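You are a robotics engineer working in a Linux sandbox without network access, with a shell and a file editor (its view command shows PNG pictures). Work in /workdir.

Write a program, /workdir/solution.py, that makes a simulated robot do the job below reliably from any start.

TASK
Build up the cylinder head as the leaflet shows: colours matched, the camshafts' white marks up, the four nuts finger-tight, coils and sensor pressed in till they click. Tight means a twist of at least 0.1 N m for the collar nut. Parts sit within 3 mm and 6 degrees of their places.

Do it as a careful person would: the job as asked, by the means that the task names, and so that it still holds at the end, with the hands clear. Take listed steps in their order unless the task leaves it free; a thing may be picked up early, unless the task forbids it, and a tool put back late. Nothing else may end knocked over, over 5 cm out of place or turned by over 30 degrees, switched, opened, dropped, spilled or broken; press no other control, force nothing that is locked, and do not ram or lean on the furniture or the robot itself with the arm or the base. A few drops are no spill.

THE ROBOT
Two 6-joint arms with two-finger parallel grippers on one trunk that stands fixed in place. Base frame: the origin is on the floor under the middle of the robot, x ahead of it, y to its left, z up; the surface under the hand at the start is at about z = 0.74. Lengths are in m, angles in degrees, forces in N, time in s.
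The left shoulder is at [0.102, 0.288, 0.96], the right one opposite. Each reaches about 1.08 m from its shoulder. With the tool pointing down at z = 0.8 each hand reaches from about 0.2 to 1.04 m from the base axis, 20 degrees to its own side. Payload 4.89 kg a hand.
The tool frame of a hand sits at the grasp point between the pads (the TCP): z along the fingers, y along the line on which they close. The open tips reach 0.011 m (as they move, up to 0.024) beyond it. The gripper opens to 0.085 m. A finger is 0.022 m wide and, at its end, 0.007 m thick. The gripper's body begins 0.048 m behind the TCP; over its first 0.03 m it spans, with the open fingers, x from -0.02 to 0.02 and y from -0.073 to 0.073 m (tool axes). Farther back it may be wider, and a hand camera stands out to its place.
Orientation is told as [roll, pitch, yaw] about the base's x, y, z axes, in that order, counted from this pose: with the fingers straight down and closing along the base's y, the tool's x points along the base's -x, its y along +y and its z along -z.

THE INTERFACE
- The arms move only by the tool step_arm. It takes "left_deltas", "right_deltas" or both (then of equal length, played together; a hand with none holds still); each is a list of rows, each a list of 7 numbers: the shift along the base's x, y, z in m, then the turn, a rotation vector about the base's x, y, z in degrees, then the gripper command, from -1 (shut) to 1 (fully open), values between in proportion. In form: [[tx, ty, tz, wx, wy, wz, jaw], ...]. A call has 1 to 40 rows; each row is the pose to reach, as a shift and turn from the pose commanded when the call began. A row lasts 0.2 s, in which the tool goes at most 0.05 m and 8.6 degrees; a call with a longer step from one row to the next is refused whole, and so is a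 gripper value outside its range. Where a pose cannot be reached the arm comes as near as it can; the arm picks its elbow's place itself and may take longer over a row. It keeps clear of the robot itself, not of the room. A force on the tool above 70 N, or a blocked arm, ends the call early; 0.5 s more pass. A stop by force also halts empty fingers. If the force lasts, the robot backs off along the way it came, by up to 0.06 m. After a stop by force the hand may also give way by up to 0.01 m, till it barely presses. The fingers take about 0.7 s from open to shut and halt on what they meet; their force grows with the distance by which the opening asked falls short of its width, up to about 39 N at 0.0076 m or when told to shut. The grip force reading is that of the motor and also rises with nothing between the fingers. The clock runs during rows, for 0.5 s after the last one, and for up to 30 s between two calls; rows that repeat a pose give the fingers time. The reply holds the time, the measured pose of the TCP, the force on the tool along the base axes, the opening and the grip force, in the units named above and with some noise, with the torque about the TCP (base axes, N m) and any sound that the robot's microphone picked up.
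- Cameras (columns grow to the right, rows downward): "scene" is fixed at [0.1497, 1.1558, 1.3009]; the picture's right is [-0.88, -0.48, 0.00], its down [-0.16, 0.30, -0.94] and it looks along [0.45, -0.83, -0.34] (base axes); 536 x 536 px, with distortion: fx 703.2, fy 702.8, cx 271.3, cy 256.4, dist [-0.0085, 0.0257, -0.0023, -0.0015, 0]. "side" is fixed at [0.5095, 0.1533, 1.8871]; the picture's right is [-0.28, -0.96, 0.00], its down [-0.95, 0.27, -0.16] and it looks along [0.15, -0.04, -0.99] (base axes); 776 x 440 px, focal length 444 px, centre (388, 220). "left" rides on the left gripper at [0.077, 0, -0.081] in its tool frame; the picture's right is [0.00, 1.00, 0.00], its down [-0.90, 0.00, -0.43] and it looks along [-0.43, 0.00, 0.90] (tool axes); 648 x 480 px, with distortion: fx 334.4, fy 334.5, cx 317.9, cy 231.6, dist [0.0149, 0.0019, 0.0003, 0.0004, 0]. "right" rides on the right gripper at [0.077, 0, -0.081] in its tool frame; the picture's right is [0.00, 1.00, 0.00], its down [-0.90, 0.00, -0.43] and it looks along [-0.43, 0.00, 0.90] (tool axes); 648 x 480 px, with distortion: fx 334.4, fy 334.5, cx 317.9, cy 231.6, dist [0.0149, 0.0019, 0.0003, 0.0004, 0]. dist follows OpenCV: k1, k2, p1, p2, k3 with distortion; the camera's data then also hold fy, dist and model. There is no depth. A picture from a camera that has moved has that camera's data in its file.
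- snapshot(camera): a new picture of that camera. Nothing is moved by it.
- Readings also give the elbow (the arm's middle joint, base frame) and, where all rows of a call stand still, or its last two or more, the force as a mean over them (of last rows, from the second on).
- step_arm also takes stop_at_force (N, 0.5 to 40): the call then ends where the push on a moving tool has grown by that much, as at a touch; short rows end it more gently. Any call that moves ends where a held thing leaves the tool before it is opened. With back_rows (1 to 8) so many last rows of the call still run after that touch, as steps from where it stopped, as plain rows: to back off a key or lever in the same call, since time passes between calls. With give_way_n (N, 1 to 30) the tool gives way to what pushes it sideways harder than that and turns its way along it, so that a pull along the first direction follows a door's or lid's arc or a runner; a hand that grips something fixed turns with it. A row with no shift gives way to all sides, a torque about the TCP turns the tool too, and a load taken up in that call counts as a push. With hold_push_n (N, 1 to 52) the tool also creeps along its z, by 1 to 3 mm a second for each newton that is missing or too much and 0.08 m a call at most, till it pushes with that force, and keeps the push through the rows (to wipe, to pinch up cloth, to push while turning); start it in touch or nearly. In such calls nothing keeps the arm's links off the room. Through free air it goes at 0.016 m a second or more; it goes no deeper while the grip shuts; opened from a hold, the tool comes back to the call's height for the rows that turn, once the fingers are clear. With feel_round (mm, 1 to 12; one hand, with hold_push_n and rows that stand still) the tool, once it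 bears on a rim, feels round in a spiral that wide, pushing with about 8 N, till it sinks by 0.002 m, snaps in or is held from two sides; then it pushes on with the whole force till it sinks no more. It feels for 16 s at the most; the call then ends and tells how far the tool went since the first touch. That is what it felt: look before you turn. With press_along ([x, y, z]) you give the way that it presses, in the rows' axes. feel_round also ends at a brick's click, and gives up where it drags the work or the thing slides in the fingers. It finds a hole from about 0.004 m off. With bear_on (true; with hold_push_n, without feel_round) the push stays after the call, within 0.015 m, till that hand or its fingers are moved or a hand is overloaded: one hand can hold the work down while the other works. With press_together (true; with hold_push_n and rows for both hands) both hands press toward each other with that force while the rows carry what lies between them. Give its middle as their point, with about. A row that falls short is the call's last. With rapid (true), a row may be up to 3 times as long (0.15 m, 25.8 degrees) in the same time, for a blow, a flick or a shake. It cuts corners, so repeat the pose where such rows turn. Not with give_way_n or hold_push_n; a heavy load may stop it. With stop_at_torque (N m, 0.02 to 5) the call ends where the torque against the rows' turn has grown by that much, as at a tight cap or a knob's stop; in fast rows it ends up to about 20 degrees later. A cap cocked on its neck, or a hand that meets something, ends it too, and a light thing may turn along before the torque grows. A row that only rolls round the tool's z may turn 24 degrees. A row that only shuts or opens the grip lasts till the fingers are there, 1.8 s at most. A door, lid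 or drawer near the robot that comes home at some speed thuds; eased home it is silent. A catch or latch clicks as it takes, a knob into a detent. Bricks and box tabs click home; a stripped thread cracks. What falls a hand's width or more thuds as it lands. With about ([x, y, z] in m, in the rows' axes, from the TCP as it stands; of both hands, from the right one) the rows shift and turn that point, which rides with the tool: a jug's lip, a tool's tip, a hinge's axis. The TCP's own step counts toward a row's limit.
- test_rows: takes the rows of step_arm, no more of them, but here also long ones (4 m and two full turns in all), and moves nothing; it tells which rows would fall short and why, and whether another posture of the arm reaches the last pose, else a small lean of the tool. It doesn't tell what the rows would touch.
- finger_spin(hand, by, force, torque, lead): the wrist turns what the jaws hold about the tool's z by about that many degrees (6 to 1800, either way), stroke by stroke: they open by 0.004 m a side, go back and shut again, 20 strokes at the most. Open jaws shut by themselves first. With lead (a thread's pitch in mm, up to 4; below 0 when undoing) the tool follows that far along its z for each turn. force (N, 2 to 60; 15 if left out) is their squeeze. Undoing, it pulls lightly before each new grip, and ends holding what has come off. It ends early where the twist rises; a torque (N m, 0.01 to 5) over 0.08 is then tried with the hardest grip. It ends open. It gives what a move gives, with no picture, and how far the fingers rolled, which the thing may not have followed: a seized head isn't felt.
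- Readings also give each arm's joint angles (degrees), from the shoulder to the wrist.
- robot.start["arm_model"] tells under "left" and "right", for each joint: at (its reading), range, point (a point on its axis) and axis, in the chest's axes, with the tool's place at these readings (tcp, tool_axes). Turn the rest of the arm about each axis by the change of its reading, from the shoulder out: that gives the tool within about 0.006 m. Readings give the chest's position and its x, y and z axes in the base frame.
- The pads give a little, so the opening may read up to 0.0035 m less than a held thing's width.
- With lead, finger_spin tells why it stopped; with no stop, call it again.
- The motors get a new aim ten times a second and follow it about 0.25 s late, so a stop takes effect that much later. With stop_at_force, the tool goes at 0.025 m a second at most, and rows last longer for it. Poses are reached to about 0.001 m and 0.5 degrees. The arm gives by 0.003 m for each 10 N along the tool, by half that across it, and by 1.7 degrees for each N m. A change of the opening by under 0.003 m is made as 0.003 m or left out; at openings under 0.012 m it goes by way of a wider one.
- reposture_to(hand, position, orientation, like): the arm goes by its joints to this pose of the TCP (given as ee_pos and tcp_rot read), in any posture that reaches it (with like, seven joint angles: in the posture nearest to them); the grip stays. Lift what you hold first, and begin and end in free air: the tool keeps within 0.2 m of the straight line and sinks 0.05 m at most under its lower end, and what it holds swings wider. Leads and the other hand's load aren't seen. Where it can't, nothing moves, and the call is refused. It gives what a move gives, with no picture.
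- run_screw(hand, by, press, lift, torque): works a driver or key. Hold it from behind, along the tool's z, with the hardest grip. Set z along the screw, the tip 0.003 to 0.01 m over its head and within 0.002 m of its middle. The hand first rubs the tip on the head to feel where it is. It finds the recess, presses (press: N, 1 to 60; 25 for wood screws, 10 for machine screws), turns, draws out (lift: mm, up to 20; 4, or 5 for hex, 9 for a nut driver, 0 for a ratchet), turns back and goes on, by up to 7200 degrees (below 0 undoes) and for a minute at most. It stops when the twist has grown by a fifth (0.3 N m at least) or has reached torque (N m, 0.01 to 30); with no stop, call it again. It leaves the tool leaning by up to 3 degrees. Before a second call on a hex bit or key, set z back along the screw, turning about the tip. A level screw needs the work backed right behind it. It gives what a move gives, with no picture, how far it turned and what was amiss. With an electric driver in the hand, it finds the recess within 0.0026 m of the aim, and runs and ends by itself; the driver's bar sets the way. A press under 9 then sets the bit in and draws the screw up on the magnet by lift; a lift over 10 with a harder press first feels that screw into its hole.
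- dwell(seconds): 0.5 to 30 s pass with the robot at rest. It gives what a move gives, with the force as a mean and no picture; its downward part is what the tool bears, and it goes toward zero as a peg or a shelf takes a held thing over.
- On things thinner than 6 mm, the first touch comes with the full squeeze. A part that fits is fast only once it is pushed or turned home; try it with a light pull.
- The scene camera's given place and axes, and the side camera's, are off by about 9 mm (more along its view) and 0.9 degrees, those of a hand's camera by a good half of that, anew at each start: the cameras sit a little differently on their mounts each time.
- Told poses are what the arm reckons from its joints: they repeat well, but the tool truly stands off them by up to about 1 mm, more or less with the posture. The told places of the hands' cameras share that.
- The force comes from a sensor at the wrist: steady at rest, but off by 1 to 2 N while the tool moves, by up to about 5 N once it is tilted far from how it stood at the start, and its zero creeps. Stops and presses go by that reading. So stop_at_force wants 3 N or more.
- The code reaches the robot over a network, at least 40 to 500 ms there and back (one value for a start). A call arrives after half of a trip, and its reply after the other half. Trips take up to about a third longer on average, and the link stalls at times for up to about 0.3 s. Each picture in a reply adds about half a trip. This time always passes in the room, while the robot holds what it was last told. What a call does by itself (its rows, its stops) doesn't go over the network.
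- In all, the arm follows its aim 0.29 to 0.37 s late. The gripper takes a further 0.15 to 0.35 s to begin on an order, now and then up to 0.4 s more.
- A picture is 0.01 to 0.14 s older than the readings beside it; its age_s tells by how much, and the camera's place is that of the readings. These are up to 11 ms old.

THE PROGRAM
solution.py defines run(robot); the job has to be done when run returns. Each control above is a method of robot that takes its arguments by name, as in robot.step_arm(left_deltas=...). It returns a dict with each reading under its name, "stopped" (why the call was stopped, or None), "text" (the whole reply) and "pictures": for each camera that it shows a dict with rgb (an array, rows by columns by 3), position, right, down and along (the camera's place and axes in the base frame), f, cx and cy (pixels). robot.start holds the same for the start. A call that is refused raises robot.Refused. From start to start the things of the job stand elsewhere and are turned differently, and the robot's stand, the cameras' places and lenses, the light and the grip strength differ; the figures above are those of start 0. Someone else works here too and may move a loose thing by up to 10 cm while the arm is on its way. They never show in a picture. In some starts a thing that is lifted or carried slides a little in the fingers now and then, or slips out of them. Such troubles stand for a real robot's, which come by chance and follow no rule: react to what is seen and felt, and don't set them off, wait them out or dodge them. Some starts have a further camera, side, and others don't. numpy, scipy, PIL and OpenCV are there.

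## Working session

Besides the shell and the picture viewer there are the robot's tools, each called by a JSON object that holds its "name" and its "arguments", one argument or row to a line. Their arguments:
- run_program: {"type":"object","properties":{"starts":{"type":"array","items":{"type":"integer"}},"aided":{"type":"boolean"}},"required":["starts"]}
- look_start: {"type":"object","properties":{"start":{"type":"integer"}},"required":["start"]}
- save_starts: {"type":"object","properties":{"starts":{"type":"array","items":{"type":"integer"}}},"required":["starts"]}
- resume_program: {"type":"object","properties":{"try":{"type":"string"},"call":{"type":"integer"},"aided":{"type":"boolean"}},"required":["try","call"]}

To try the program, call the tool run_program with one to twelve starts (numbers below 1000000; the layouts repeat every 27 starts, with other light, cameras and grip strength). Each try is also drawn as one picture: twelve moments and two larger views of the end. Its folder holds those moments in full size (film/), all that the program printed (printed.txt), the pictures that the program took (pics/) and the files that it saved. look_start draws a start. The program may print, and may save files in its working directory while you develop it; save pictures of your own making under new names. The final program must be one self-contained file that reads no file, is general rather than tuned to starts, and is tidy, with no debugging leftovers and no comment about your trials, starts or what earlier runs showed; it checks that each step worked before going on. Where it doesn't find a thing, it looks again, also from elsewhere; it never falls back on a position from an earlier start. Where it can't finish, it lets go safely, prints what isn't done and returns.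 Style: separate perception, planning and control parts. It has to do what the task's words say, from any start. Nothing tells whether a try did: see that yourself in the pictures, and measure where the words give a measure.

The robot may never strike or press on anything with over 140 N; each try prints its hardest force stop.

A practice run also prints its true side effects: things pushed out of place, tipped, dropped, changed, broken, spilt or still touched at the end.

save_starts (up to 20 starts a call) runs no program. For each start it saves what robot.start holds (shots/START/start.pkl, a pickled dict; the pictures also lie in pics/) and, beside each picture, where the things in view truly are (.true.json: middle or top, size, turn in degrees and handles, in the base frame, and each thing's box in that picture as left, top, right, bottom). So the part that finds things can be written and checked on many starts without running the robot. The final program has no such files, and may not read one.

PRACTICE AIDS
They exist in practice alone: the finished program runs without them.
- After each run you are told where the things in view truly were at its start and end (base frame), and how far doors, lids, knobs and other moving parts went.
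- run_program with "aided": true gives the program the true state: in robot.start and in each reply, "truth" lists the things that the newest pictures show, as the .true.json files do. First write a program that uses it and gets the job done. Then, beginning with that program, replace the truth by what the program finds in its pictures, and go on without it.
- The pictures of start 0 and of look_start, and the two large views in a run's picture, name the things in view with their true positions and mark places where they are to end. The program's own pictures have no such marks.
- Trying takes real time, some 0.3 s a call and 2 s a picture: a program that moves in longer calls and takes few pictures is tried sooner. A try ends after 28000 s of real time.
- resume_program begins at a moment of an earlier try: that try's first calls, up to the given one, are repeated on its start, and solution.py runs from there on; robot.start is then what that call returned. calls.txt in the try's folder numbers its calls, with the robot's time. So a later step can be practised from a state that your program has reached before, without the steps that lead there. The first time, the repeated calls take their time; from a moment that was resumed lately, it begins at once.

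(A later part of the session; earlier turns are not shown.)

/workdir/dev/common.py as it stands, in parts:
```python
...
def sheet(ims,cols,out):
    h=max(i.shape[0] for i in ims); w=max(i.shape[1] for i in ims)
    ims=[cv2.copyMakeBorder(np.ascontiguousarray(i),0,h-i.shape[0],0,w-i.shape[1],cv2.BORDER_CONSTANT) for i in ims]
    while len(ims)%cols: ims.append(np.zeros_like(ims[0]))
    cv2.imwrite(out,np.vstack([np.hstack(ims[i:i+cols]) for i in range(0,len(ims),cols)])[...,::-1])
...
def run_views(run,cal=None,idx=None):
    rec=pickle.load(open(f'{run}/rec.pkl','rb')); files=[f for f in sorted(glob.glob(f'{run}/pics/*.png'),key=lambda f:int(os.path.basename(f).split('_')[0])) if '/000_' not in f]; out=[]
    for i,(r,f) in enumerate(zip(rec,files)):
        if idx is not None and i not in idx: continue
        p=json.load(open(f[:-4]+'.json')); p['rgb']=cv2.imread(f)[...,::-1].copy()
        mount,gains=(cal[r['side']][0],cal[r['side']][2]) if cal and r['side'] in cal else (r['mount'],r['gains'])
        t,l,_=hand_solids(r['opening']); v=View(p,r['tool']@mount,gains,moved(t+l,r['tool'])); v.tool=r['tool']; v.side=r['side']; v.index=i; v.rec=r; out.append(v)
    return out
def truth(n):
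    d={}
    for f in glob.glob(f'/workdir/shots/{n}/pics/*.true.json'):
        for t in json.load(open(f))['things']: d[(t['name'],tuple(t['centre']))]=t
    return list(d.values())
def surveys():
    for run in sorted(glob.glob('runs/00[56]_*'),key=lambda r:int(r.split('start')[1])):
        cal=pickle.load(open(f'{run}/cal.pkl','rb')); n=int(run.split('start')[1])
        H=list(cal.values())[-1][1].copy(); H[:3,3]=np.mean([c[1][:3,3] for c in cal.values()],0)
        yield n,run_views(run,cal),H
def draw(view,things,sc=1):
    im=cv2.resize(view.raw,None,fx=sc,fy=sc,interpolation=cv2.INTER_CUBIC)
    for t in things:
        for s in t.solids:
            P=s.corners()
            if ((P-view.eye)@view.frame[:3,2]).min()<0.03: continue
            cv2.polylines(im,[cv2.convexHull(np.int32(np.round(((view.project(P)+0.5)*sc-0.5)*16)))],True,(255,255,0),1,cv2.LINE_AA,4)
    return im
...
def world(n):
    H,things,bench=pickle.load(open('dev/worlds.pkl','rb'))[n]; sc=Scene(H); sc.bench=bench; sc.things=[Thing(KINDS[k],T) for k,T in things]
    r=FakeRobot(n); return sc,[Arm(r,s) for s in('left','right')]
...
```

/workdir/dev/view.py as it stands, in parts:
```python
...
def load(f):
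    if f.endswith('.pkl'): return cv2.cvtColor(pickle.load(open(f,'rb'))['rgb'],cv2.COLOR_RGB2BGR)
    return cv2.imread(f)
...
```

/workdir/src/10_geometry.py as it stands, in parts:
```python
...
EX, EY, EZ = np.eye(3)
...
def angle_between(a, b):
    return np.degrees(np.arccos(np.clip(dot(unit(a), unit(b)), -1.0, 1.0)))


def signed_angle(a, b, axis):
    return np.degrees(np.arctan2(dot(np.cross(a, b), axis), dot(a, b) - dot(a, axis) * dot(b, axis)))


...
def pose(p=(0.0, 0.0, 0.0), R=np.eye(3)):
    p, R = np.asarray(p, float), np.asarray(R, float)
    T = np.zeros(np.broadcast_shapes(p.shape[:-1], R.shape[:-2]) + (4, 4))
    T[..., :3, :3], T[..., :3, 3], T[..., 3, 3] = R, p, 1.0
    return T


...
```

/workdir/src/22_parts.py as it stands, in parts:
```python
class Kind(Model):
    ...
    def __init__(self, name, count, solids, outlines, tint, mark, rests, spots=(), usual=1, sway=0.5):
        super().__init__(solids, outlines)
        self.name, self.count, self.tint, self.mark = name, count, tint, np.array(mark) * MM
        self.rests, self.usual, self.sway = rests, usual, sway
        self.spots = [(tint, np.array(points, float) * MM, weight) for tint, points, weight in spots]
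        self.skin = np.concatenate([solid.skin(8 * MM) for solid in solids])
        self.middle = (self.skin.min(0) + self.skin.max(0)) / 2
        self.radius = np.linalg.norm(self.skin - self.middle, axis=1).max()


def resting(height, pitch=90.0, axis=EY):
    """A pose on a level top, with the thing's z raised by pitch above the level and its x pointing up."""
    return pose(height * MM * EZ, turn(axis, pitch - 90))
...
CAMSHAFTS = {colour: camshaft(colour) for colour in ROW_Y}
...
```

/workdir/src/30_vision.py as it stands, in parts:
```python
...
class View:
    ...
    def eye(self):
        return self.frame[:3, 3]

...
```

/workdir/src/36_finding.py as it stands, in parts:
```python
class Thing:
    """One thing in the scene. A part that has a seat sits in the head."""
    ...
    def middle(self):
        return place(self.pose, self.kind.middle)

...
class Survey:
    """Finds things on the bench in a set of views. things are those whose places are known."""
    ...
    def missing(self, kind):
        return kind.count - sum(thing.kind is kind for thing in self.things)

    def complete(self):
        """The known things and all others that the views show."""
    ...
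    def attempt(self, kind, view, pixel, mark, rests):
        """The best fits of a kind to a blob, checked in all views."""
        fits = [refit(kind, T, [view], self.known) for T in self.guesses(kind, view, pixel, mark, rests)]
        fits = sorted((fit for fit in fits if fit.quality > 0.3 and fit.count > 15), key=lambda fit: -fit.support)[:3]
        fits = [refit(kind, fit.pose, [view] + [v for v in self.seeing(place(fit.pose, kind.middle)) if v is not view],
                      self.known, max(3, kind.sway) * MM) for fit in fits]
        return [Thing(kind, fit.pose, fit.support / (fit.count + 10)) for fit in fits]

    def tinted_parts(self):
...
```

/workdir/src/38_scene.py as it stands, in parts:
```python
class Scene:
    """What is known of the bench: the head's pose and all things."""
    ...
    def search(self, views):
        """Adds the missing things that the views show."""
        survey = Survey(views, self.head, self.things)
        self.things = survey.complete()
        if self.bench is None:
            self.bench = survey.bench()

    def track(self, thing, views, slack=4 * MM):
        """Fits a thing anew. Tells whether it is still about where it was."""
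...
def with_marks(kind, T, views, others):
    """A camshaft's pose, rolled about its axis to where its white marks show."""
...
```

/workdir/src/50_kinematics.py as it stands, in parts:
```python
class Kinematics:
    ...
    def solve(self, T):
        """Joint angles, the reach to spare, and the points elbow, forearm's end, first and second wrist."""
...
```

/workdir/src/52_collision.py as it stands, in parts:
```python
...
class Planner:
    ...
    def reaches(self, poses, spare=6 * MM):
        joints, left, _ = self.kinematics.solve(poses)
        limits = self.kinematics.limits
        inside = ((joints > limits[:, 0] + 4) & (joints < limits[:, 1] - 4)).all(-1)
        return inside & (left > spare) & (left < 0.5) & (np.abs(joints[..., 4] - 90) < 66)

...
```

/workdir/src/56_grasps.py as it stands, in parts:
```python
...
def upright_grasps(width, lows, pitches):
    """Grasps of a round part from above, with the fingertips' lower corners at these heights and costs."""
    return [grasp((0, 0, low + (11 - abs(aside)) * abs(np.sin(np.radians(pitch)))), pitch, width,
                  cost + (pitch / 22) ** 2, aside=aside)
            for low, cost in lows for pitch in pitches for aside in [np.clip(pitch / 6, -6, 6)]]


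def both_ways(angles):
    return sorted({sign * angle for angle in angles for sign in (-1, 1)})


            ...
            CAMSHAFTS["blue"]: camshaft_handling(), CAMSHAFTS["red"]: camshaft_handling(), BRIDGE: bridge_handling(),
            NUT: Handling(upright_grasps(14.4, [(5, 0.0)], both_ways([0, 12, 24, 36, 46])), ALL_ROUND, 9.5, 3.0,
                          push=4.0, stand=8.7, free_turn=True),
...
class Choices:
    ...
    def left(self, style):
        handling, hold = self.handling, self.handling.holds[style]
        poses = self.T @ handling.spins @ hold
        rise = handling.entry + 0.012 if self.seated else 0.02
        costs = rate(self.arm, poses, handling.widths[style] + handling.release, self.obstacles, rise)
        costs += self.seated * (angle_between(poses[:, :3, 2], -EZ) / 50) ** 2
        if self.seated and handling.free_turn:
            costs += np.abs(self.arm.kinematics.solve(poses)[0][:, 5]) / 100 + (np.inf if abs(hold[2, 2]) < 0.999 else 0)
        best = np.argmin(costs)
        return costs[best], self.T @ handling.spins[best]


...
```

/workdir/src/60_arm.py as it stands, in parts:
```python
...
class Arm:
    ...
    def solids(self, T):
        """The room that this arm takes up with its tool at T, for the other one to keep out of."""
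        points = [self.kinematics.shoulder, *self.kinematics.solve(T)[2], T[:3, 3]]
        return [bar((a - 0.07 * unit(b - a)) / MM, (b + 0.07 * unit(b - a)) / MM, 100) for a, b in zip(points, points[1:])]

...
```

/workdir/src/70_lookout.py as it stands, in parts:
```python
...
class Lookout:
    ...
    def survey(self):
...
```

```bash
cd /workdir && cat dev/harness.py dev/common.py dev/t_plan.py dev/t_none.py dev/t_find.py dev/view.py dev/add_worlds.py
```

```text
# ---- development harness ----
import pickle as _pk, time as _tm, traceback as _tb, os as _os
np.set_printoptions(precision=2, suppress=True, linewidth=220)
_LOG = open('log.txt', 'w'); _REC = []; _T0 = _tm.time(); _NOW = [0.0, 0]
def log(*a): print(f'[{_NOW[1]:3d} {_NOW[0]:6.1f}]', *a, file=_LOG, flush=True)
class _Robot:
    def __init__(s, r): s._r = r; s.start = r.start; s.Refused = r.Refused; s.truth = r.start.get('truth'); s.last = r.start
    def __getattr__(s, name):
        f = getattr(s._r, name)
        def call(**kw):
            try: rep = f(**kw)
            except s.Refused as e:
                _NOW[1] += 1; log('    . REFUSED', name, e); raise
            _NOW[1] += 1; _NOW[0] = rep.get('time_s', _NOW[0]); s.last = rep; s.truth = rep.get('truth') or s.truth
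            if name not in ('snapshot', 'test_rows'):
                h = kw.get('hand') or ('left' if 'left_deltas' in kw else 'right' if 'right_deltas' in kw else (_JOB[0].active or _JOB[0].arms[0]).side)
                extra = [l for l in rep['text'].split('\n') if l and not l.startswith(('time_s', 'left_', 'right_', 'chest', 'left joints', 'right joints'))]
                rows = kw.get(h + '_deltas')
                log('    .', name.replace('step_arm', ''), h[0], len(rows) if rows else '', {k: (np.round(v, 2).tolist()) for k, v in kw.items() if 'deltas' not in k and k != 'hand'} or '', (np.array(rep[h + '_ee_pos']) * 1000).round(1), np.array(rep[h + '_tcp_rot']), 'F', np.array(rep[h + '_force']), 'T', np.array(rep[h + '_ft_torque']), 'w', round(rep[h + '_grip_width'] * 1000, 1), rep[h + '_finger_force'], ' | '.join(extra))
            return rep
        return call
_look = Arm.look
def _look2(self):
    v = _look(self); v.index = len(_REC); j = _JOB[0]
    _REC.append(dict(side=self.side, tool=self.pose, opening=self.opening, mount=self.mount, gains=self.gains, call=_NOW[1], head=j.scene and j.scene.head, hold=j.hold if j.held else None, held=j.held and j.held.kind.name,
                     things=[(t.kind.name, t.pose, t.seat and t.seat.name) for t in j.scene.things if t is not j.held] if j.scene else []))
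    _pk.dump(_REC, open('rec.pkl', 'wb')); log('    . look', self.side, v.index)
    return v
Arm.look = _look2
_JOB = [None]; _init = Job.__init__; _fill = Job.fill; _survey = Job.survey
_KINDS = {k.name: k for k in PARTS + [LEAFLET, BLOCK, CRADLE]}
def _init2(self, robot): _JOB[0] = self; _init(self, robot)
def _save(j, name):
    _pk.dump(dict(call=_NOW[1], start=j.robot.start, head=j.scene.head, bench=j.scene.bench, active=j.active and j.active.side, used=[a.side for a in j.arms],
                  things=[(t.kind.name, t.pose, t.seat and t.seat.name) for t in j.scene.things],
                  arms={a.side: dict(mount=a.mount, gains=a.gains, offset=a.offset, asked=a.asked, pose=a.pose, aim=a.aim, opening=a.opening) for a in j.all_arms}), open(f'state_{name}.pkl', 'wb'))
def _fill2(self, seat):
    if any(t.seat and t.seat.name == seat.name for t in self.scene.things): return
    _save(self, seat.name.replace(' ', '')); log('#### STATE before', seat.name, 'call', _NOW[1], 'real', round(_tm.time() - _T0))
    if seat.name == globals().get('_STOP'): raise SystemExit('stop')
    return _fill(self, seat)
def _survey2(self):
    if not globals().get('_RESUME'):
        _survey(self); log('found', {k: k2.count - self.scene.missing(k2) for k, k2 in _KINDS.items() if self.scene.missing(k2)} or 'all', 'head', self.scene.head[:3, 3] * 1000, [a.offset * 1000 for a in self.arms]); return
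    st = _STATE; seats = {s.name: s for s in assembly_steps()}; _NOW[1] = st['call']
    self.scene = Scene(st['head']); self.scene.bench = st['bench']; self.unknown = []
    for k, T, s in st['things']:
        self.scene.things.append(Thing(_KINDS[k], T)); self.scene.things[-1].seat = seats.get(s)
    for a in self.all_arms:
        a.__dict__.update(st['arms'][a.side]); a.aim = st['arms'][a.side].get('aim', a.pose)
        if a.side == st['active']: self.active = a
    self.arms = [a for a in self.all_arms if a.side in st['used']]
_spin = Job.screw_down; _SPUN = [0]
def _spin2(self, home):
    _SPUN[0] += 1
    if _SPUN[0] <= int(globals().get('_SPINS') or 4): return _spin(self, home)
    self.active.spin(150); log('spin skipped'); return True
Job.screw_down = _spin2
Job.__init__, Job.fill, Job.survey = _init2, _fill2, _survey2
_run = run
def run(robot):
    global _STATE
    r = _Robot(robot)
    if globals().get('_RESUME'): _STATE = _pk.load(open(_RESUME, 'rb')); r.start = _STATE['start']
    try: _run(r)
    except BaseException:
        log(_tb.format_exc()); print(_tb.format_exc().strip().split(chr(10))[-1])
    log('real time', round(_tm.time() - _T0), 'cpu', round(_tm.process_time()))
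import pickle,glob,sys,os,time,json
exec(''.join(open(f).read() for f in sorted(glob.glob('/workdir/src/*.py'))))
log=lambda *a:None
np.set_printoptions(precision=2,suppress=True,linewidth=200)
def sheet(ims,cols,out):
    h=max(i.shape[0] for i in ims); w=max(i.shape[1] for i in ims)
    ims=[cv2.copyMakeBorder(np.ascontiguousarray(i),0,h-i.shape[0],0,w-i.shape[1],cv2.BORDER_CONSTANT) for i in ims]
    while len(ims)%cols: ims.append(np.zeros_like(ims[0]))
    cv2.imwrite(out,np.vstack([np.hstack(ims[i:i+cols]) for i in range(0,len(ims),cols)])[...,::-1])
def ortho(view,T,xr,yr,res=0.25,grid=10,gain=1.0):
    xs=np.arange(xr[0],xr[1]+1e-6,res); ys=np.arange(yr[1],yr[0]-1e-6,-res)
    P=np.stack(list(np.meshgrid(xs,ys))+[np.zeros((len(ys),len(xs)))],-1)*MM
    px=view.project(place(T,P)).astype(np.float32)
    im=np.clip(cv2.remap(view.raw,px,None,cv2.INTER_CUBIC)*gain,0,255).astype(np.uint8)
    if grid:
        o=im.copy()
        for x in np.arange(np.ceil(xr[0]/grid)*grid,xr[1],grid):
            u=int(round((x-xr[0])/res)); cv2.line(o,(u,0),(u,im.shape[0]),(255,255,0),1); cv2.putText(im,f'{x:.0f}',(u+2,10),0,0.35,(0,255,255))
        for y in np.arange(np.ceil(yr[0]/grid)*grid,yr[1],grid):
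            v=int(round((yr[1]-y)/res)); cv2.line(o,(0,v),(im.shape[1],v),(255,255,0),1); cv2.putText(im,f'{y:.0f}',(2,v-2),0,0.35,(0,255,255))
        im=cv2.addWeighted(im,0.7,o,0.3,0)
    return im
def overlay(view,items,sc=3,pad=15,crop=True,others=(),gain=1.0):
    im=cv2.resize(np.clip(view.raw*gain,0,255).astype(np.uint8),None,fx=sc,fy=sc,interpolation=cv2.INTER_CUBIC); allp=[]
    for model,T in items:
        m=Match(view,model,T,2,others); px=view.project(place(T,m.points)); e=m.errors(T); allp.append(px)
        for p,ee,w in zip(px,e,m.weights):
            cv2.circle(im,tuple(np.round(((p+0.5)*sc-0.5)*16).astype(int)),16,(0,255,0) if abs(ee)<0.8 and w>0.3 else (255,0,255),-1,cv2.LINE_AA,4)
    if crop and len(np.vstack(allp)):
        a=np.vstack(allp); lo=np.maximum(a.min(0)-pad,0).astype(int)*sc; hi=(a.max(0)+pad).astype(int)*sc
        im=im[lo[1]:hi[1],lo[0]:hi[0]]
    return im
def fit_dims(views,builder,dims,pose_of,spread,dspread=3.0,reaches=(5,4,3,2,2),others=(),fixed=()):
    names=[k for k in dims if k not in fixed]; dims=dict(dims); x=np.zeros(len(spread)); n=len(x); tot=np.zeros(len(names))
    for reach in reaches:
        M=builder(**dims); T=pose_of(x); data=[]
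        for v in views:
            eye=place(inverse(T),v.eye); P=outline_points(M.outlines,eye)[0]
            m=Match(v,M,T,reach,others)
            if not len(m.points): continue
            idx=np.array([np.argmin(np.linalg.norm(P-q,axis=1)) for q in m.points]); J=[]
            for k in names:
                for eps in(1e-4,-1e-4):
                    Q=outline_points(builder(**{**dims,k:dims[k]+eps}).outlines,eye)[0]
                    if len(Q)==len(P): break
                J.append((Q-P)[idx]/eps if len(Q)==len(P) else 0*P[idx])
            data.append((m,np.array(J)))
        def res(y):
            T=pose_of(y[:n])
            return np.concatenate([dot(m.view.project(place(T,m.points+np.tensordot(y[n:],J,1)))-m.edges,m.normals) for m,J in data])
        y,sd=robust_solve(res,np.concatenate([m.weights for m,J in data]),np.r_[spread,[dspread]*len(names)],np.r_[x,np.zeros(len(names))],0.45*reach)
        x=y[:n]
        for k,dv in zip(names,y[n:]): dims[k]+=dv
    print({k:round(float(v),2) for k,v in dims.items()},'x',x,'px',np.median(np.abs(res(y))).round(2))
    return dims,pose_of(x)
def load0(pattern,run='runs/004_start0'):
    c=pickle.load(open('dev/cal1.pkl','rb')); out=[]
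    fing=[box((-12,12),(s*42,s*60),(-60,12)) for s in(-1,1)]
    for f in sorted(glob.glob(f'{run}/{pattern}.pkl')):
        p=pickle.load(open(f,'rb')); F=c['frames'].get(f,camera_frame(p)@c['corr'][p['cam']])
        if f in c['frames']: F=c['H']['left']@inverse(c['H'][p['cam']])@F
        out.append(View(p,F,screens=moved(fing,pose(p['p'],p['R'])))); out[-1].pic=p
    return out,shifted(c['H']['left'],[0,0,0.0005])
def sweep(views,T,xr,yr,zs):
    o=[]
    for z in zs:
        ims=[]
        for v in views:
            g=cv2.cvtColor(ortho(v,T@pose([0,0,z*MM]),xr,yr,0.5,0),cv2.COLOR_RGB2GRAY).astype(np.float32)
            g=np.log(g+10); m=np.hypot(cv2.Sobel(g,-1,1,0),cv2.Sobel(g,-1,0,1)); ims.append(np.minimum(m,0.8))
        o.append(np.mean(np.mean(ims,0)**3))
    return zs[int(np.argmax(o))],np.array(o)
def run_views(run,cal=None,idx=None):
    rec=pickle.load(open(f'{run}/rec.pkl','rb')); files=[f for f in sorted(glob.glob(f'{run}/pics/*.png'),key=lambda f:int(os.path.basename(f).split('_')[0])) if '/000_' not in f]; out=[]
    for i,(r,f) in enumerate(zip(rec,files)):
        if idx is not None and i not in idx: continue
        p=json.load(open(f[:-4]+'.json')); p['rgb']=cv2.imread(f)[...,::-1].copy()
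        mount,gains=(cal[r['side']][0],cal[r['side']][2]) if cal and r['side'] in cal else (r['mount'],r['gains'])
        t,l,_=hand_solids(r['opening']); v=View(p,r['tool']@mount,gains,moved(t+l,r['tool'])); v.tool=r['tool']; v.side=r['side']; v.index=i; v.rec=r; out.append(v)
    return out
def truth(n):
    d={}
    for f in glob.glob(f'/workdir/shots/{n}/pics/*.true.json'):
        for t in json.load(open(f))['things']: d[(t['name'],tuple(t['centre']))]=t
    return list(d.values())
def surveys():
    for run in sorted(glob.glob('runs/00[56]_*'),key=lambda r:int(r.split('start')[1])):
        cal=pickle.load(open(f'{run}/cal.pkl','rb')); n=int(run.split('start')[1])
        H=list(cal.values())[-1][1].copy(); H[:3,3]=np.mean([c[1][:3,3] for c in cal.values()],0)
        yield n,run_views(run,cal),H
def draw(view,things,sc=1):
    im=cv2.resize(view.raw,None,fx=sc,fy=sc,interpolation=cv2.INTER_CUBIC)
    for t in things:
        for s in t.solids:
            P=s.corners()
            if ((P-view.eye)@view.frame[:3,2]).min()<0.03: continue
            cv2.polylines(im,[cv2.convexHull(np.int32(np.round(((view.project(P)+0.5)*sc-0.5)*16)))],True,(255,255,0),1,cv2.LINE_AA,4)
    return im
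KINDS={k.name:k for k in PARTS+[LEAFLET,BLOCK,CRADLE]}
class FakeRobot:
    def __init__(s,n): s.start=pickle.load(open(f'/workdir/shots/{n}/start.pkl','rb'))
def world(n):
    H,things,bench=pickle.load(open('dev/worlds.pkl','rb'))[n]; sc=Scene(H); sc.bench=bench; sc.things=[Thing(KINDS[k],T) for k,T in things]
    r=FakeRobot(n); return sc,[Arm(r,s) for s in('left','right')]
def state(f):
    st=pickle.load(open(f,'rb')); sc=Scene(st['head']); sc.bench=st['bench']; seats={s.name:s for s in assembly_steps()}
    for k,T,s in st['things']: sc.things.append(Thing(KINDS[k],T)); sc.things[-1].seat=seats.get(s)
    class R: start=st['start']
    arms=[Arm(R,s) for s in('left','right')]
    for a in arms: a.__dict__.update(st['arms'][a.side])
    return sc,arms
exec(open('dev/common.py').read())
def topdown(sc,th,R=0.16,px=320,title=''):
    im=np.full((px,px,3),255,np.uint8); c=th.middle
    f=lambda P:np.int32(np.stack([px/2-(P[:,1]-c[1])/R*px/2,px/2-(P[:,0]-c[0])/R*px/2],-1))
    for s in sc.solids():
        cv2.polylines(im,[cv2.convexHull(f(s.corners()))],True,(0,0,0),1)
    for s in th.solids: cv2.fillConvexPoly(im,cv2.convexHull(f(s.corners())),(255,0,0))
    cv2.putText(im,title,(3,14),0,0.45,(0,0,255)); return im
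for n in map(int,sys.argv[1:]):
    sc,arms=world(n); out=[]; t0=time.time()
    job=Job.__new__(Job); job.scene,job.arms,job.active=sc,arms,None
    for seat in assembly_steps():
        if not sc.loose(seat.kind): continue
        txt=''
        for k in range(5):
            try: th,m=job.next_part(seat)
            except Trouble:
                th=sc.loose(seat.kind)[0]; txt+='NONE'
                cv2.imwrite(f'pics/none_{n:02d}_{seat.name.replace(" ","")}.png',topdown(sc,th,title=f'{n} {seat.name} {(th.middle*1000).round()}')[...,::-1])
                pickle.dump((sc.head,[(t.kind.name,t.pose,t.seat and t.seat.name) for t in sc.things],sc.bench,sc.things.index(th),n),open(f'/tmp/none_{n:02d}_{seat.name.replace(" ","")}.pkl','wb'))
                sc.things.remove(th); break
            final=th.kind is seat.kind and np.linalg.norm(m.goal[:3,3]-(sc.head@seat.pose)[:3,3])<1e-3; th.pose=m.goal
            txt+=('' if th.kind is seat.kind else f'[{th.kind.name}]')+f"{m.arm.side[0]}{m.cost:.1f}({angle_between(m.take[:3,2],-EZ):.0f}>{angle_between((m.goal@m.hold)[:3,2],-EZ):.0f})"
            if final: th.seat=seat; break
            txt+='+'
        if '+' in txt or 'NONE' in txt or m.cost>3.5: out.append(seat.name[0]+seat.name.split()[-1][0]+':'+txt)
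    print(n,round(time.time()-t0),' '.join(out),flush=True)
exec(open('dev/common.py').read())
for f in sorted(glob.glob('/tmp/none_*.pkl')):
    if 'nut' in f or 'cam' in f: continue
    H,things,bench,i,n=pickle.load(open(f,'rb')); sc,arms=world(n); sc.things=[Thing(KINDS[k],T) for k,T,s in things]; th=sc.things[i]; t0=time.time(); o=[]
    for a in arms:
        c=Choices(a,th.kind,th.pose,surroundings(sc,arms,a,th),True); h=c.handling
        r=[(h.costs[s]+c[s][0],s) for s in range(len(h.costs))]; b=min(r)
        o.append((a.side,round(b[0],1),int(np.isfinite([x[0] for x in r]).sum()),h.costs[b[1]].round(1),round(angle_between(c[b[1]][2][:3,2],-EZ)),round((c[b[1]][3]-h.widths[b[1]])*1000)))
    print(f[10:-4],*[' '.join(map(str,x)) for x in o],round(time.time()-t0,1),sep=' | ')
exec(open('dev/common.py').read())
sel=list(map(int,sys.argv[1:])); W={}
for n,views,H in surveys():
    if sel and n not in sel: continue
    t0=time.time(); views=views[:6]; S=Survey(views,H,[]); found=S.complete()
    tr=truth(n); o={}
    for c in found:
        d=[np.linalg.norm(c.middle[:2]-t['centre'][:2]) for t in tr if c.kind.name.split()[-1] in t['name'] and c.kind.name.split()[0] in t['name']]
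        o.setdefault(c.kind,[]).append(f"{c.quality:.2f}"+(f"[{min(d)*1000:.0f}]" if d and min(d)>0.0035 else ''))
    b=place(inverse(H),np.c_[S.bench()[:,0],np.zeros(len(S.bench()))])[:,:2]*1000
    print(n,round(time.time()-t0,1),b.min(0).round(),b.max(0).round(),' | '.join(k.name+' '+' '.join(o.get(k,[]))+(' MISSING' if len(o.get(k,[]))<k.count else '') for k in PARTS+[LEAFLET,BLOCK,CRADLE] if k.count==1 or len(o.get(k,[]))<k.count))
    W[n]=(H,[(t.kind.name,t.pose) for t in found],S.bench())
    sheet([draw(v,found) for v in views],3,f'pics/f{n}.png')
if not sel: pickle.dump(W,open('dev/worlds.pkl','wb'))
import sys,pickle,cv2,numpy as np
def load(f):
    if f.endswith('.pkl'): return cv2.cvtColor(pickle.load(open(f,'rb'))['rgb'],cv2.COLOR_RGB2BGR)
    return cv2.imread(f)
def sheet(ims,cols,out):
    h=max(i.shape[0] for i in ims); w=max(i.shape[1] for i in ims)
    ims=[cv2.copyMakeBorder(i,0,h-i.shape[0],0,w-i.shape[1],cv2.BORDER_CONSTANT) for i in ims]
    while len(ims)%cols: ims.append(np.zeros_like(ims[0]))
    cv2.imwrite(out,np.vstack([np.hstack(ims[i:i+cols]) for i in range(0,len(ims),cols)]))
if __name__=='__main__':
    out,cols,sc=sys.argv[1],int(sys.argv[2]),float(sys.argv[3]); ims=[]
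    for a in sys.argv[4:]:
        f,*o=a.split(':'); im=load(f)
        for k in o:
            if k=='r': im=im[::-1,::-1]
            else:
                x0,y0,x1,y1=map(int,k.split(',')); im=im[y0:y1,x0:x1]
        ims.append(cv2.resize(im,None,fx=sc,fy=sc,interpolation=cv2.INTER_CUBIC if sc>1 else cv2.INTER_AREA))
    sheet(ims,cols,out)
import pickle,glob,sys
W=pickle.load(open('dev/worlds.pkl','rb'))
for f in sorted(sum((glob.glob(f'runs/{r}_start*/state_bluetappet1.pkl') for r in sys.argv[1:]),[])):
    n=int(f.split('start')[1].split('/')[0])%27; st=pickle.load(open(f,'rb')); W[n]=(st['head'],[(k,T) for k,T,s in st['things']],st['bench'])
pickle.dump(W,open('dev/worlds.pkl','wb')); print(sorted(W))
```

View /workdir/start0/pics/000_scene.png

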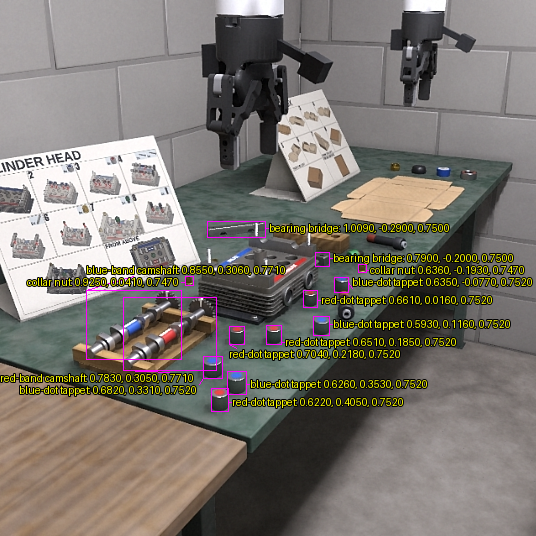

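```bash
cd /workdir && ls runs && grep -v '^\[.*\]     \. ' runs/009_start0/log.txt | cut -c1-200 | head -70
```

```text
003_start0
004_start0
005_start0
005_start10
006_start1
006_start13
006_start14
006_start15
006_start16
006_start17
006_start2
006_start25
006_start3
006_start4
006_start7
006_start8
007_start0
008_start0
009_start0
010_start0
011_start0
012_start11
012_start12
012_start18
012_start5
012_start6
012_start9
013_start19
013_start20
013_start21
013_start22
013_start23
013_start24
013_start26
[ 82    0.0] #### STATE before blue tappet 3 call 82 real 55
[ 85  177.2] inspected blue tappet [681.33 331.5  739.97] moved [-0.21  0.89 -0.01] [0. 0. 1.]
[ 85  177.2] == blue tappet 3 left cost 0.4 final True lean 0
[ 87  179.8] last look [ 0.04  0.21 -0.55]
[ 92  189.4] in hand [ 0.16  0.16 -0.13  0.03 -0.1  -0.  ] q 0.55 46 doubt [0.4  0.11 0.52 0.34 0.8  0.4 ]
[ 92  189.4] head seen off by [ 0.07 -0.21  0.  ] [-0.13 -0.15  0.08]
[ 97  196.3] lowered False [ 0.21 -0.35 -0.37] [-1.3  0.8  7.1]
[100  200.2] seated [0.63 0.05 0.01] 0.5 54
[100  200.2] #### STATE before blue tappet 4 call 100 real 82
[102  204.7] inspected blue tappet [625.29 353.5  740.06] moved [-0.62  0.67 -0.01] [0. 0. 1.]
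[102  204.7] == blue tappet 4 left cost 0.5 final True lean 0
[104  207.0] last look [ 0.07 -0.06 -0.26]
[109  217.8] in hand [ 0.13  0.06 -0.1   0.04  1.03  0.  ] q 0.54 47 doubt [0.43 0.11 0.54 0.36 0.82 0.4 ]
[109  217.8] head seen off by [-0.13 -0.21  0.12] [-0.09 -0.32  0.08]
[111  222.0] lowered False [ 0.2  -0.24 -0.13] [-1.9  0.4  7.1]
[114  225.4] seated [-0.02  0.06  0.01] 0.41 54
[114  225.4] #### STATE before red tappet 1 call 114 real 102
[116  228.8] inspected red tappet [661.06  16.67 740.29] moved [-0.51  0.42 -0.01] [0. 0. 1.]
[116  228.8] == red tappet 1 left cost 0.9 final True lean 0
[118  231.2] last look [ 0.15  0.04 -0.3 ]
[123  242.6] in hand [-0.36  0.16 -0.31  0.07  0.74 -0.  ] q 0.74 46 doubt [0.41 0.09 0.51 0.33 0.82 0.4 ]
[123  242.6] head seen off by [0.07 0.06 0.2 ] [ 0.03 -0.11  0.05]
[128  249.5] lowered False [ 0.03 -0.19 -0.31] [ 0.  -1.9  5.9]
[131  253.4] seated [ 0.09  0.42 -0.  ] 0.7 54
[131  253.4] #### STATE before red tappet 2 call 131 real 126
[133  257.1] inspected red tappet [650.72 186.14 740.08] moved [-0.46  0.66 -0.01] [0. 0. 1.]
[133  257.1] == red tappet 2 left cost 0.5 final True lean 0
[137  261.1] TROUBLE a red tappet was not where it had been
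[139  263.5] inspected red tappet [703.82 218.64 739.99] moved [-0.72  0.66  0.  ] [-0. -0.  1.]
[139  263.5] == red tappet 2 left cost 0.5 final True lean 0
[141  265.8] last look [ 0.11  0.05 -0.08]
[146  277.6] in hand [ 0.41  0.14 -0.1  -0.04 -0.32 -0.  ] q 0.61 46 doubt [0.42 0.1  0.53 0.34 0.95 0.4 ]
[146  277.6] head seen off by [-0.06  0.12  0.06] [-0.15 -0.05  0.01]
[148  281.8] lowered False [ 0.23 -0.13 -0.16] [-2.   1.2  7.8]
[151  285.2] seated [ 0.35  0.09 -0.01] 0.7 54
[151  285.2] #### STATE before red tappet 3 call 151 real 152
[153  290.8] inspected red tappet [666.37 269.97 740.13] moved [-0.5   0.09 -0.01] [-0. -0.  1.]
[153  290.8] == red tappet 3 left cost 0.4 final True lean 0
[155  293.1] last look [-0.04 -0.01 -0.46]
[160  302.7] in hand [-0.33 -0.03 -0.21 -0.03 -0.51 -0.  ] q 0.5 46 doubt [0.46 0.11 0.58 0.37 0.94 0.4 ]
[160  302.7] head seen off by [0.15 0.07 0.08] [ 0.07 -0.03  0.13]
[165  310.1] lowered True [-0.21 -0.03 -0.05] [-0.2  0.3  0.6]
[168  313.1] seated [ 0.54 -0.1   0.01] 0.57 54
[168  313.1] #### STATE before red tappet 4 call 168 real 176
[170  316.6] inspected red tappet [621.66 405.78 740.07] moved [-0.6   0.47 -0.  ] [0. 0. 1.]
[170  316.6] == red tappet 4 left cost 0.4 final True lean 0
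[172  318.5] last look [ 0.08  0.32 -0.44]
[177  328.7] in hand [-0.17  0.02 -0.16  0.01  0.86  0.  ] q 0.48 46 doubt [0.45 0.12 0.56 0.36 0.93 0.4 ]
[177  328.7] head seen off by [-0.19  0.11  0.15] [-0.17 -0.07  0.03]
[179  332.9] lowered False [ 0.32 -0.28 -0.3 ] [-1.6  0.6  7.7]
[182  336.3] seated [-0.29  0.17  0.06] 0.51 54
[182  336.3] #### STATE before blue camshaft call 182 real 195
[186  343.1] inspected blue camshaft [855.21 314.62 772.1 ] moved [ 0.07  0.5  -0.45] [ 1.   -0.01 -0.01]
[186  343.1] == blue camshaft left cost 2.6 final True lean 9
[188  346.6] last look [ 0.03  0.   -0.11]
[193  357.2] in hand [-0.21  0.13  0.73 -0.01 -0.84  0.1 ] q 0.49 98 doubt [0.07 0.08 0.14 0.4  0.17 0.08]
[193  357.2] head seen off by [0.38 0.03 0.14] [-0.04 -0.28  0.08]
[197  363.1] lowered True [-0.44 -0.23 -0.02] [ 0.3 -0.2 -2.1]
[200  366.4] seated [0.36 0.33 1.04] 0.56 128
[200  366.4] #### STATE before red camshaft call 200 real 222
[204  373.4] inspected red camshaft [782.97 313.16 771.3 ] moved [-0.38  0.59 -1.28] [ 1.    0.01 -0.  ]
[204  373.4] == red camshaft left cost 2.2 final True lean 16
[206  377.7] last look [0.   0.15 0.12]
[211  388.6] in hand [ 0.1   0.07 -0.19 -0.   -0.96 -0.01] q 0.49 92 doubt [0.07 0.08 0.14 0.4  0.2  0.08]
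[211  388.6] head seen off by [-0.    0.21  0.37] [-0.12 -0.01  0.03]
[216  396.4] lowered True [-0.11  0.11  0.15] [-1.8  0.  -2.8]
[219  399.6] seated [-0.04  0.46  0.79] 0.7 129
[219  399.6] #### STATE before bridge 1 call 219 real 254
[222  408.7] inspected bridge [ 790.25 -199.45  740.28] moved [0.52 0.4  0.09] [ 0. -0.  1.]
[222  408.7] == bridge 1 right cost 0.6 final True lean 0
```

```bash
cd /workdir && cat > dev/t_roll.py <<'E'
exec(open('dev/common.py').read())
def all_surveys():
    for n,views,H in surveys(): yield n,views,H
    for run in sorted(glob.glob('runs/01[23]_*')):
        st=pickle.load(open(run+'/state_bluetappet1.pkl','rb')); n=int(run.split('start')[1])
        cal={s:(a['mount'],None,a['gains']) for s,a in st['arms'].items()}
        yield n,run_views(run,cal),st['head']
if __name__=='__main__':
  ims=[]
  for n,views,H in all_surveys():
    sc,arms=world(n); o=[]
    for t in sc.things:
        if t.kind in CAMSHAFTS.values():
            T=with_marks(t.kind,t.pose,views,sc.solids(t)); ax=T[:3,2]
            o.append(f"{signed_angle(EZ,T[:3,0],ax):.0f} (h{(T[2,3]-sc.level)*1000:.0f} p{np.degrees(np.arcsin(ax[2])):.0f})")
    print(n,*o,end=' | ')
E
python3 dev/t_roll.py; python3 -c "
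exec(open('dev/common.py').read())
for n in (0,1,25): print([t for t in truth(n) if 'cam' in t['name']][:2])"
```

```text
0 2 (h32 p-0) 0 (h31 p0) | 1 21 (h19 p5) -6 (h25 p2) | 2 4 (h32 p0) 7 (h30 p1) | 3 -2 (h31 p-0) -2 (h31 p-0) | 4 1 (h32 p-1) 1 (h31 p-0) | 7 0 (h31 p0) -1 (h32 p0) | 8 0 (h31 p-0) 12 (h17 p6) | 10 -0 (h32 p-0) 11 (h19 p3) | 13 1 (h32 p0) 10 (h19 p4) | 14 1 (h32 p0) 7 (h18 p6) | 15 2 (h34 p-0) 19 (h20 p4) | 16 2 (h32 p-0) 21 (h17 p4) | 17 2 (h33 p0) 1 (h33 p-0) | 25 16 (h15 p3) 8 (h19 p5) | 11 5 (h33 p-0) 6 (h33 p-0) | 12 1 (h34 p-1) 14 (h33 p-1) | 18 -0 (h31 p0) 1 (h31 p0) | 5 2 (h33 p-0) 5 (h33 p-0) | 6 2 (h32 p-0) 2 (h33 p-0) | 9 -0 (h32 p-0) 18 (h19 p5) | 19 -1 (h31 p0) -0 (h32 p0) | 20 -0 (h31 p1) -0 (h31 p0) | 21 2 (h32 p-1) 3 (h34 p0) | 22 -0 (h32 p-0) 6 (h18 p4) | 23 2 (h32 p-1) 0 (h33 p-1) | 24 0 (h33 p0) 11 (h19 p4) | 26 0 (h33 p0) -1 (h32 p0) | [{'name': 'red-band camshaft', 'centre': [0.783, 0.305, 0.771], 'size': [0.218, 0.053, 0.053], 'yaw': -89.0, 'tilt': 0, 'foot_top_z': [0.745, 0.798], 'box': [158, 275, 304, 305]}, {'name': 'blue-band camshaft', 'centre': [0.855, 0.306, 0.771], 'size': [0.218, 0.053, 0.053], 'yaw': -89.0, 'tilt': 0, 'foot_top_z': [0.745, 0.798], 'box': [183, 319, 305, 340]}]
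[{'name': 'red-band camshaft', 'centre': [0.857, 0.05, 0.759], 'size': [0.218, 0.053, 0.053], 'yaw': -83.0, 'tilt': 19, 'foot_top_z': [0.717, 0.801], 'box': [115, 310, 248, 347]}, {'name': 'blue-band camshaft', 'centre': [0.789, 0.338, 0.764], 'size': [0.218, 0.053, 0.053], 'yaw': 3.0, 'tilt': 9, 'foot_top_z': [0.731, 0.797], 'box': [338, 230, 369, 354]}]
[{'name': 'red-band camshaft', 'centre': [1.006, 0.194, 0.759], 'size': [0.218, 0.053, 0.053], 'yaw': 84.0, 'tilt': 10, 'foot_top_z': [0.72, 0.797], 'box': [252, 385, 390, 429]}, {'name': 'blue-band camshaft', 'centre': [0.805, 0.39, 0.758], 'size': [0.218, 0.053, 0.053], 'yaw': 171.0, 'tilt': 4, 'foot_top_z': [0.724, 0.793], 'box': [434, 221, 523, 359]}]
```

```bash
cd /workdir && python3 - <<'E'
import re
def sub(f,a,b,n=1):
    s=open(f).read(); assert s.count(a)>=1,(f,a); open(f,'w').write(s.replace(a,b) if n==0 else s.replace(a,b,n))
sub('src/52_collision.py','(left < 0.5)','(left < 0.56)')
sub('src/56_grasps.py','upright_grasps(14.4, [(5, 0.0)], both_ways([0, 12, 24, 36, 46]))','upright_grasps(14.4, [(5, 0.0)], both_ways([0, 2, 4, 6, 12, 24, 36, 46, 56]))')
sub('src/56_grasps.py','''            costs += np.abs(self.arm.kinematics.solve(poses)[0][:, 5]) / 100 + (np.inf if abs(hold[2, 2]) < 0.999 else 0)
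''','''            lean = angle_between(hold[:3, 2], -EZ)
            costs += np.abs(self.arm.kinematics.solve(poses)[0][:, 5]) / 100 + (lean / 4 if lean < 7 else np.inf)
''')
sub('src/36_finding.py','''        return [Thing(kind, fit.pose, fit.support / (fit.count + 10)) for fit in fits]
''','''        return [Thing(kind, fit.pose, fit.support / (fit.count + 10) * (1.0 if kind.lies_as_usual(fit.pose) else 0.8))
                for fit in fits]
''')
sub('src/22_parts.py','''        self.radius = np.linalg.norm(self.skin - self.middle, axis=1).max()
''','''        self.radius = np.linalg.norm(self.skin - self.middle, axis=1).max()

    def lies_as_usual(self, T):
        return any(abs(T[2, 2] - rest[2, 2]) < 0.3 for rest in self.rests[:self.usual])
''')
sub('src/38_scene.py','''        survey = Survey(views, self.head, self.things)
        self.things = survey.complete()
''','''        survey = Survey(views, self.head, self.things)
        known, self.things = self.things, survey.complete()
        for thing in self.things:
            if thing not in known and thing.kind in CAMSHAFTS.values():
                thing.pose = with_marks(thing.kind, thing.pose, views, self.solids(thing))
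''')
E
cat > dev/mk_worlds.py <<'E'
exec(open('dev/t_roll.py').read().split("if __name__")[0])
sel=list(map(int,sys.argv[1:])); W=pickle.load(open('dev/worlds.pkl','rb'))
for n,views,H in all_surveys():
    if sel and n not in sel: continue
    t0=time.time(); sc=Scene(H); far=[v for v in views if v.eye[2]>1.1 and np.linalg.norm(v.eye-H[:3,3])>0.33]; sc.search(far[:7])
    miss=[k.name for k in KINDS.values() if sc.missing(k)]
    if miss: sc.search(views)
    tr=truth(n); o=[]
    for c in sc.things:
        d=[np.linalg.norm(c.middle[:2]-t['centre'][:2]) for t in tr if c.kind.name.split()[-1] in t['name'] and c.kind.name.split()[0] in t['name']]
        if not c.kind.lies_as_usual(c.pose) or c.quality<0.55 or (d and min(d)>0.004 and len(d)>=c.kind.count): o.append(f"{c.kind.name} q{c.quality:.2f} z{c.pose[2,2]:.1f} {(c.middle[:2]*1000).round()}"+(f"[{min(d)*1000:.0f}]" if d else ''))
    print(n,round(time.time()-t0),len(views),'first miss',miss,'MISS',[k.name for k in KINDS.values() if sc.missing(k)],*o,flush=True)
    pickle.dump((H,[(t.kind.name,t.pose) for t in sc.things],sc.bench),open(f'/tmp/w{n}.pkl','wb'))
E
(python3 dev/mk_worlds.py 0 1 2 3 4 5 6 7 8 9 10 11 12 13 > /tmp/a.txt 2>&1 & python3 dev/mk_worlds.py 14 15 16 17 18 19 20 21 22 23 24 25 26 > /tmp/b.txt 2>&1; wait); cat /tmp/a.txt /tmp/b.txt
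```

```text
0 7 18 first miss [] MISS [] cradle q0.51 z1.0 [818. 314.]
1 6 18 first miss [] MISS []
2 8 18 first miss [] MISS [] leaflet q0.40 z1.0 [1205.  -42.] nut q0.53 z1.0 [ 775. -238.][2] red camshaft q0.52 z0.0 [809. 265.][2] cradle q0.46 z1.0 [843. 271.]
3 6 18 first miss [] MISS [] sensor q0.54 z0.0 [ 578. -421.]
4 8 18 first miss [] MISS [] leaflet q0.34 z1.0 [1241. -155.] blue camshaft q0.54 z-0.0 [923. 175.][3] red camshaft q0.50 z-0.0 [851. 183.][3]
7 6 18 first miss [] MISS [] leaflet q0.34 z1.0 [1206.  -85.]
8 7 18 first miss [] MISS [] leaflet q0.52 z1.0 [1207.   17.]
10 14 18 first miss ['red tappet'] MISS ['red tappet']
13 11 18 first miss ['coil'] MISS ['coil']
11 9 23 first miss [] MISS [] leaflet q0.32 z1.0 [1124.  158.] blue tappet q0.54 z1.0 [836. -13.][2] blue tappet q0.54 z1.0 [621. 295.][2] sensor q0.54 z-0.0 [ 621. -247.] red tappet q0.54 z1.0 [615.  84.][2] coil q0.52 z0.1 [ 866. -101.] nut q0.51 z1.0 [ 594. -339.][1] cradle q0.54 z1.0 [815. 319.]
12 6 18 first miss [] MISS [] red camshaft q0.52 z0.0 [806. 241.][2] cradle q0.51 z1.0 [841. 249.]
5 8 18 first miss [] MISS [] leaflet q0.39 z1.0 [1144. -117.] red tappet q0.51 z1.0 [894.  48.][1] cradle q0.46 z1.0 [784. 236.]
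6 10 26 first miss ['red tappet'] MISS []
9 7 19 first miss [] MISS [] leaflet q0.43 z1.0 [1136.  -61.]
14 7 18 first miss [] MISS [] leaflet q0.52 z1.0 [1221.  -37.]
15 10 18 first miss ['coil'] MISS ['coil']
16 6 18 first miss [] MISS [] red camshaft q0.45 z0.1 [586. 455.][2]
17 7 18 first miss [] MISS [] leaflet q0.50 z1.0 [ 853. -310.]
25 7 18 first miss [] MISS [] leaflet q0.43 z1.0 [1209.  -20.] red camshaft q0.53 z0.1 [1006.  192.][2] cradle q0.40 z1.0 [890. 250.]
18 6 19 first miss [] MISS []
19 8 19 first miss [] MISS [] leaflet q0.49 z1.0 [1246.  -27.]
20 7 19 first miss [] MISS [] leaflet q0.40 z1.0 [1251.  -76.] nut q0.52 z1.0 [696. 138.][1] nut q0.64 z-1.0 [ 705. -388.][2]
21 11 20 first miss ['nut'] MISS [] leaflet q0.46 z1.0 [1206.  -52.]
22 8 18 first miss [] MISS [] leaflet q0.38 z1.0 [1153.   73.] nut q0.52 z1.0 [ 676. -368.][0]
23 11 26 first miss ['blue tappet'] MISS [] cradle q0.43 z1.0 [892. 305.]
24 6 18 first miss [] MISS [] leaflet q0.50 z1.0 [1138.  -68.] cradle q0.40 z1.0 [788. 157.]
26 7 19 first miss [] MISS []
```

```bash
cd /workdir && python3 - <<'E'
def sub(f,a,b,n=1):
    s=open(f).read(); assert s.count(a)>=1,(f,a); open(f,'w').write(s.replace(a,b) if n==0 else s.replace(a,b,n))
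sub('src/36_finding.py','''        return [Thing(kind, fit.pose, fit.support / (fit.count + 10) * (1.0 if kind.lies_as_usual(fit.pose) else 0.8))
                for fit in fits]
''','''        fits.sort(key=lambda fit: -fit.support * np.sqrt(fit.quality) * (1.0 if kind.lies_as_usual(fit.pose) else 0.8))
        return [Thing(kind, fit.pose, fit.support / (fit.count + 10)) for fit in fits[:1]]
''')
sub('src/36_finding.py','"""The best fits of a kind to a blob, checked in all views."""','"""The best fit, if any, of a kind to a blob, checked in all views."""')
E
(python3 dev/mk_worlds.py 10 13 15 20 > /tmp/a.txt 2>&1 & python3 dev/mk_worlds.py 11 12 21 23 6 > /tmp/b.txt 2>&1; wait); cat /tmp/a.txt /tmp/b.txt | cut -c1-250
cat > /tmp/v.py <<'E'
exec(open('dev/t_roll.py').read().split("if __name__")[0])
ims=[]
for n,views,H in all_surveys():
    if n in (10,13,15):
        sc=Scene(H); sc.things=[Thing(KINDS[k],T) for k,T in pickle.load(open(f'/tmp/w{n}.pkl','rb'))[1]]
        ims+=[cv2.resize(draw(v,sc.things),None,fx=0.5,fy=0.5,interpolation=cv2.INTER_AREA) for v in views[:6]]
sheet(ims,6,'pics/a.png')
E
python3 /tmp/v.py
```

```text
10 15 18 first miss ['red tappet'] MISS ['red tappet']
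13 11 18 first miss ['coil'] MISS ['coil']
15 8 18 first miss [] MISS [] coil q0.66 z1.0 [ 794. -253.]
20 10 19 first miss ['nut'] MISS [] leaflet q0.40 z1.0 [1251.  -76.] nut q0.52 z1.0 [696. 138.][1]
11 9 23 first miss [] MISS [] leaflet q0.32 z1.0 [1124.  158.] blue tappet q0.54 z1.0 [836. -13.][2] blue tappet q0.54 z1.0 [621. 295.][2] sensor q0.54 z-0.0 [ 621. -247.] red tappet q0.54 z1.0 [615.  84.][2] coil q0.52 z0.1 [ 866. -101.] nut q0.51 z
12 6 18 first miss [] MISS [] red camshaft q0.51 z-0.0 [807. 244.][4] cradle q0.51 z1.0 [841. 249.]
6 10 26 first miss ['red tappet'] MISS []
21 10 20 first miss ['nut'] MISS [] leaflet q0.46 z1.0 [1206.  -52.]
23 11 26 first miss ['blue tappet'] MISS [] cradle q0.43 z1.0 [892. 305.]
```

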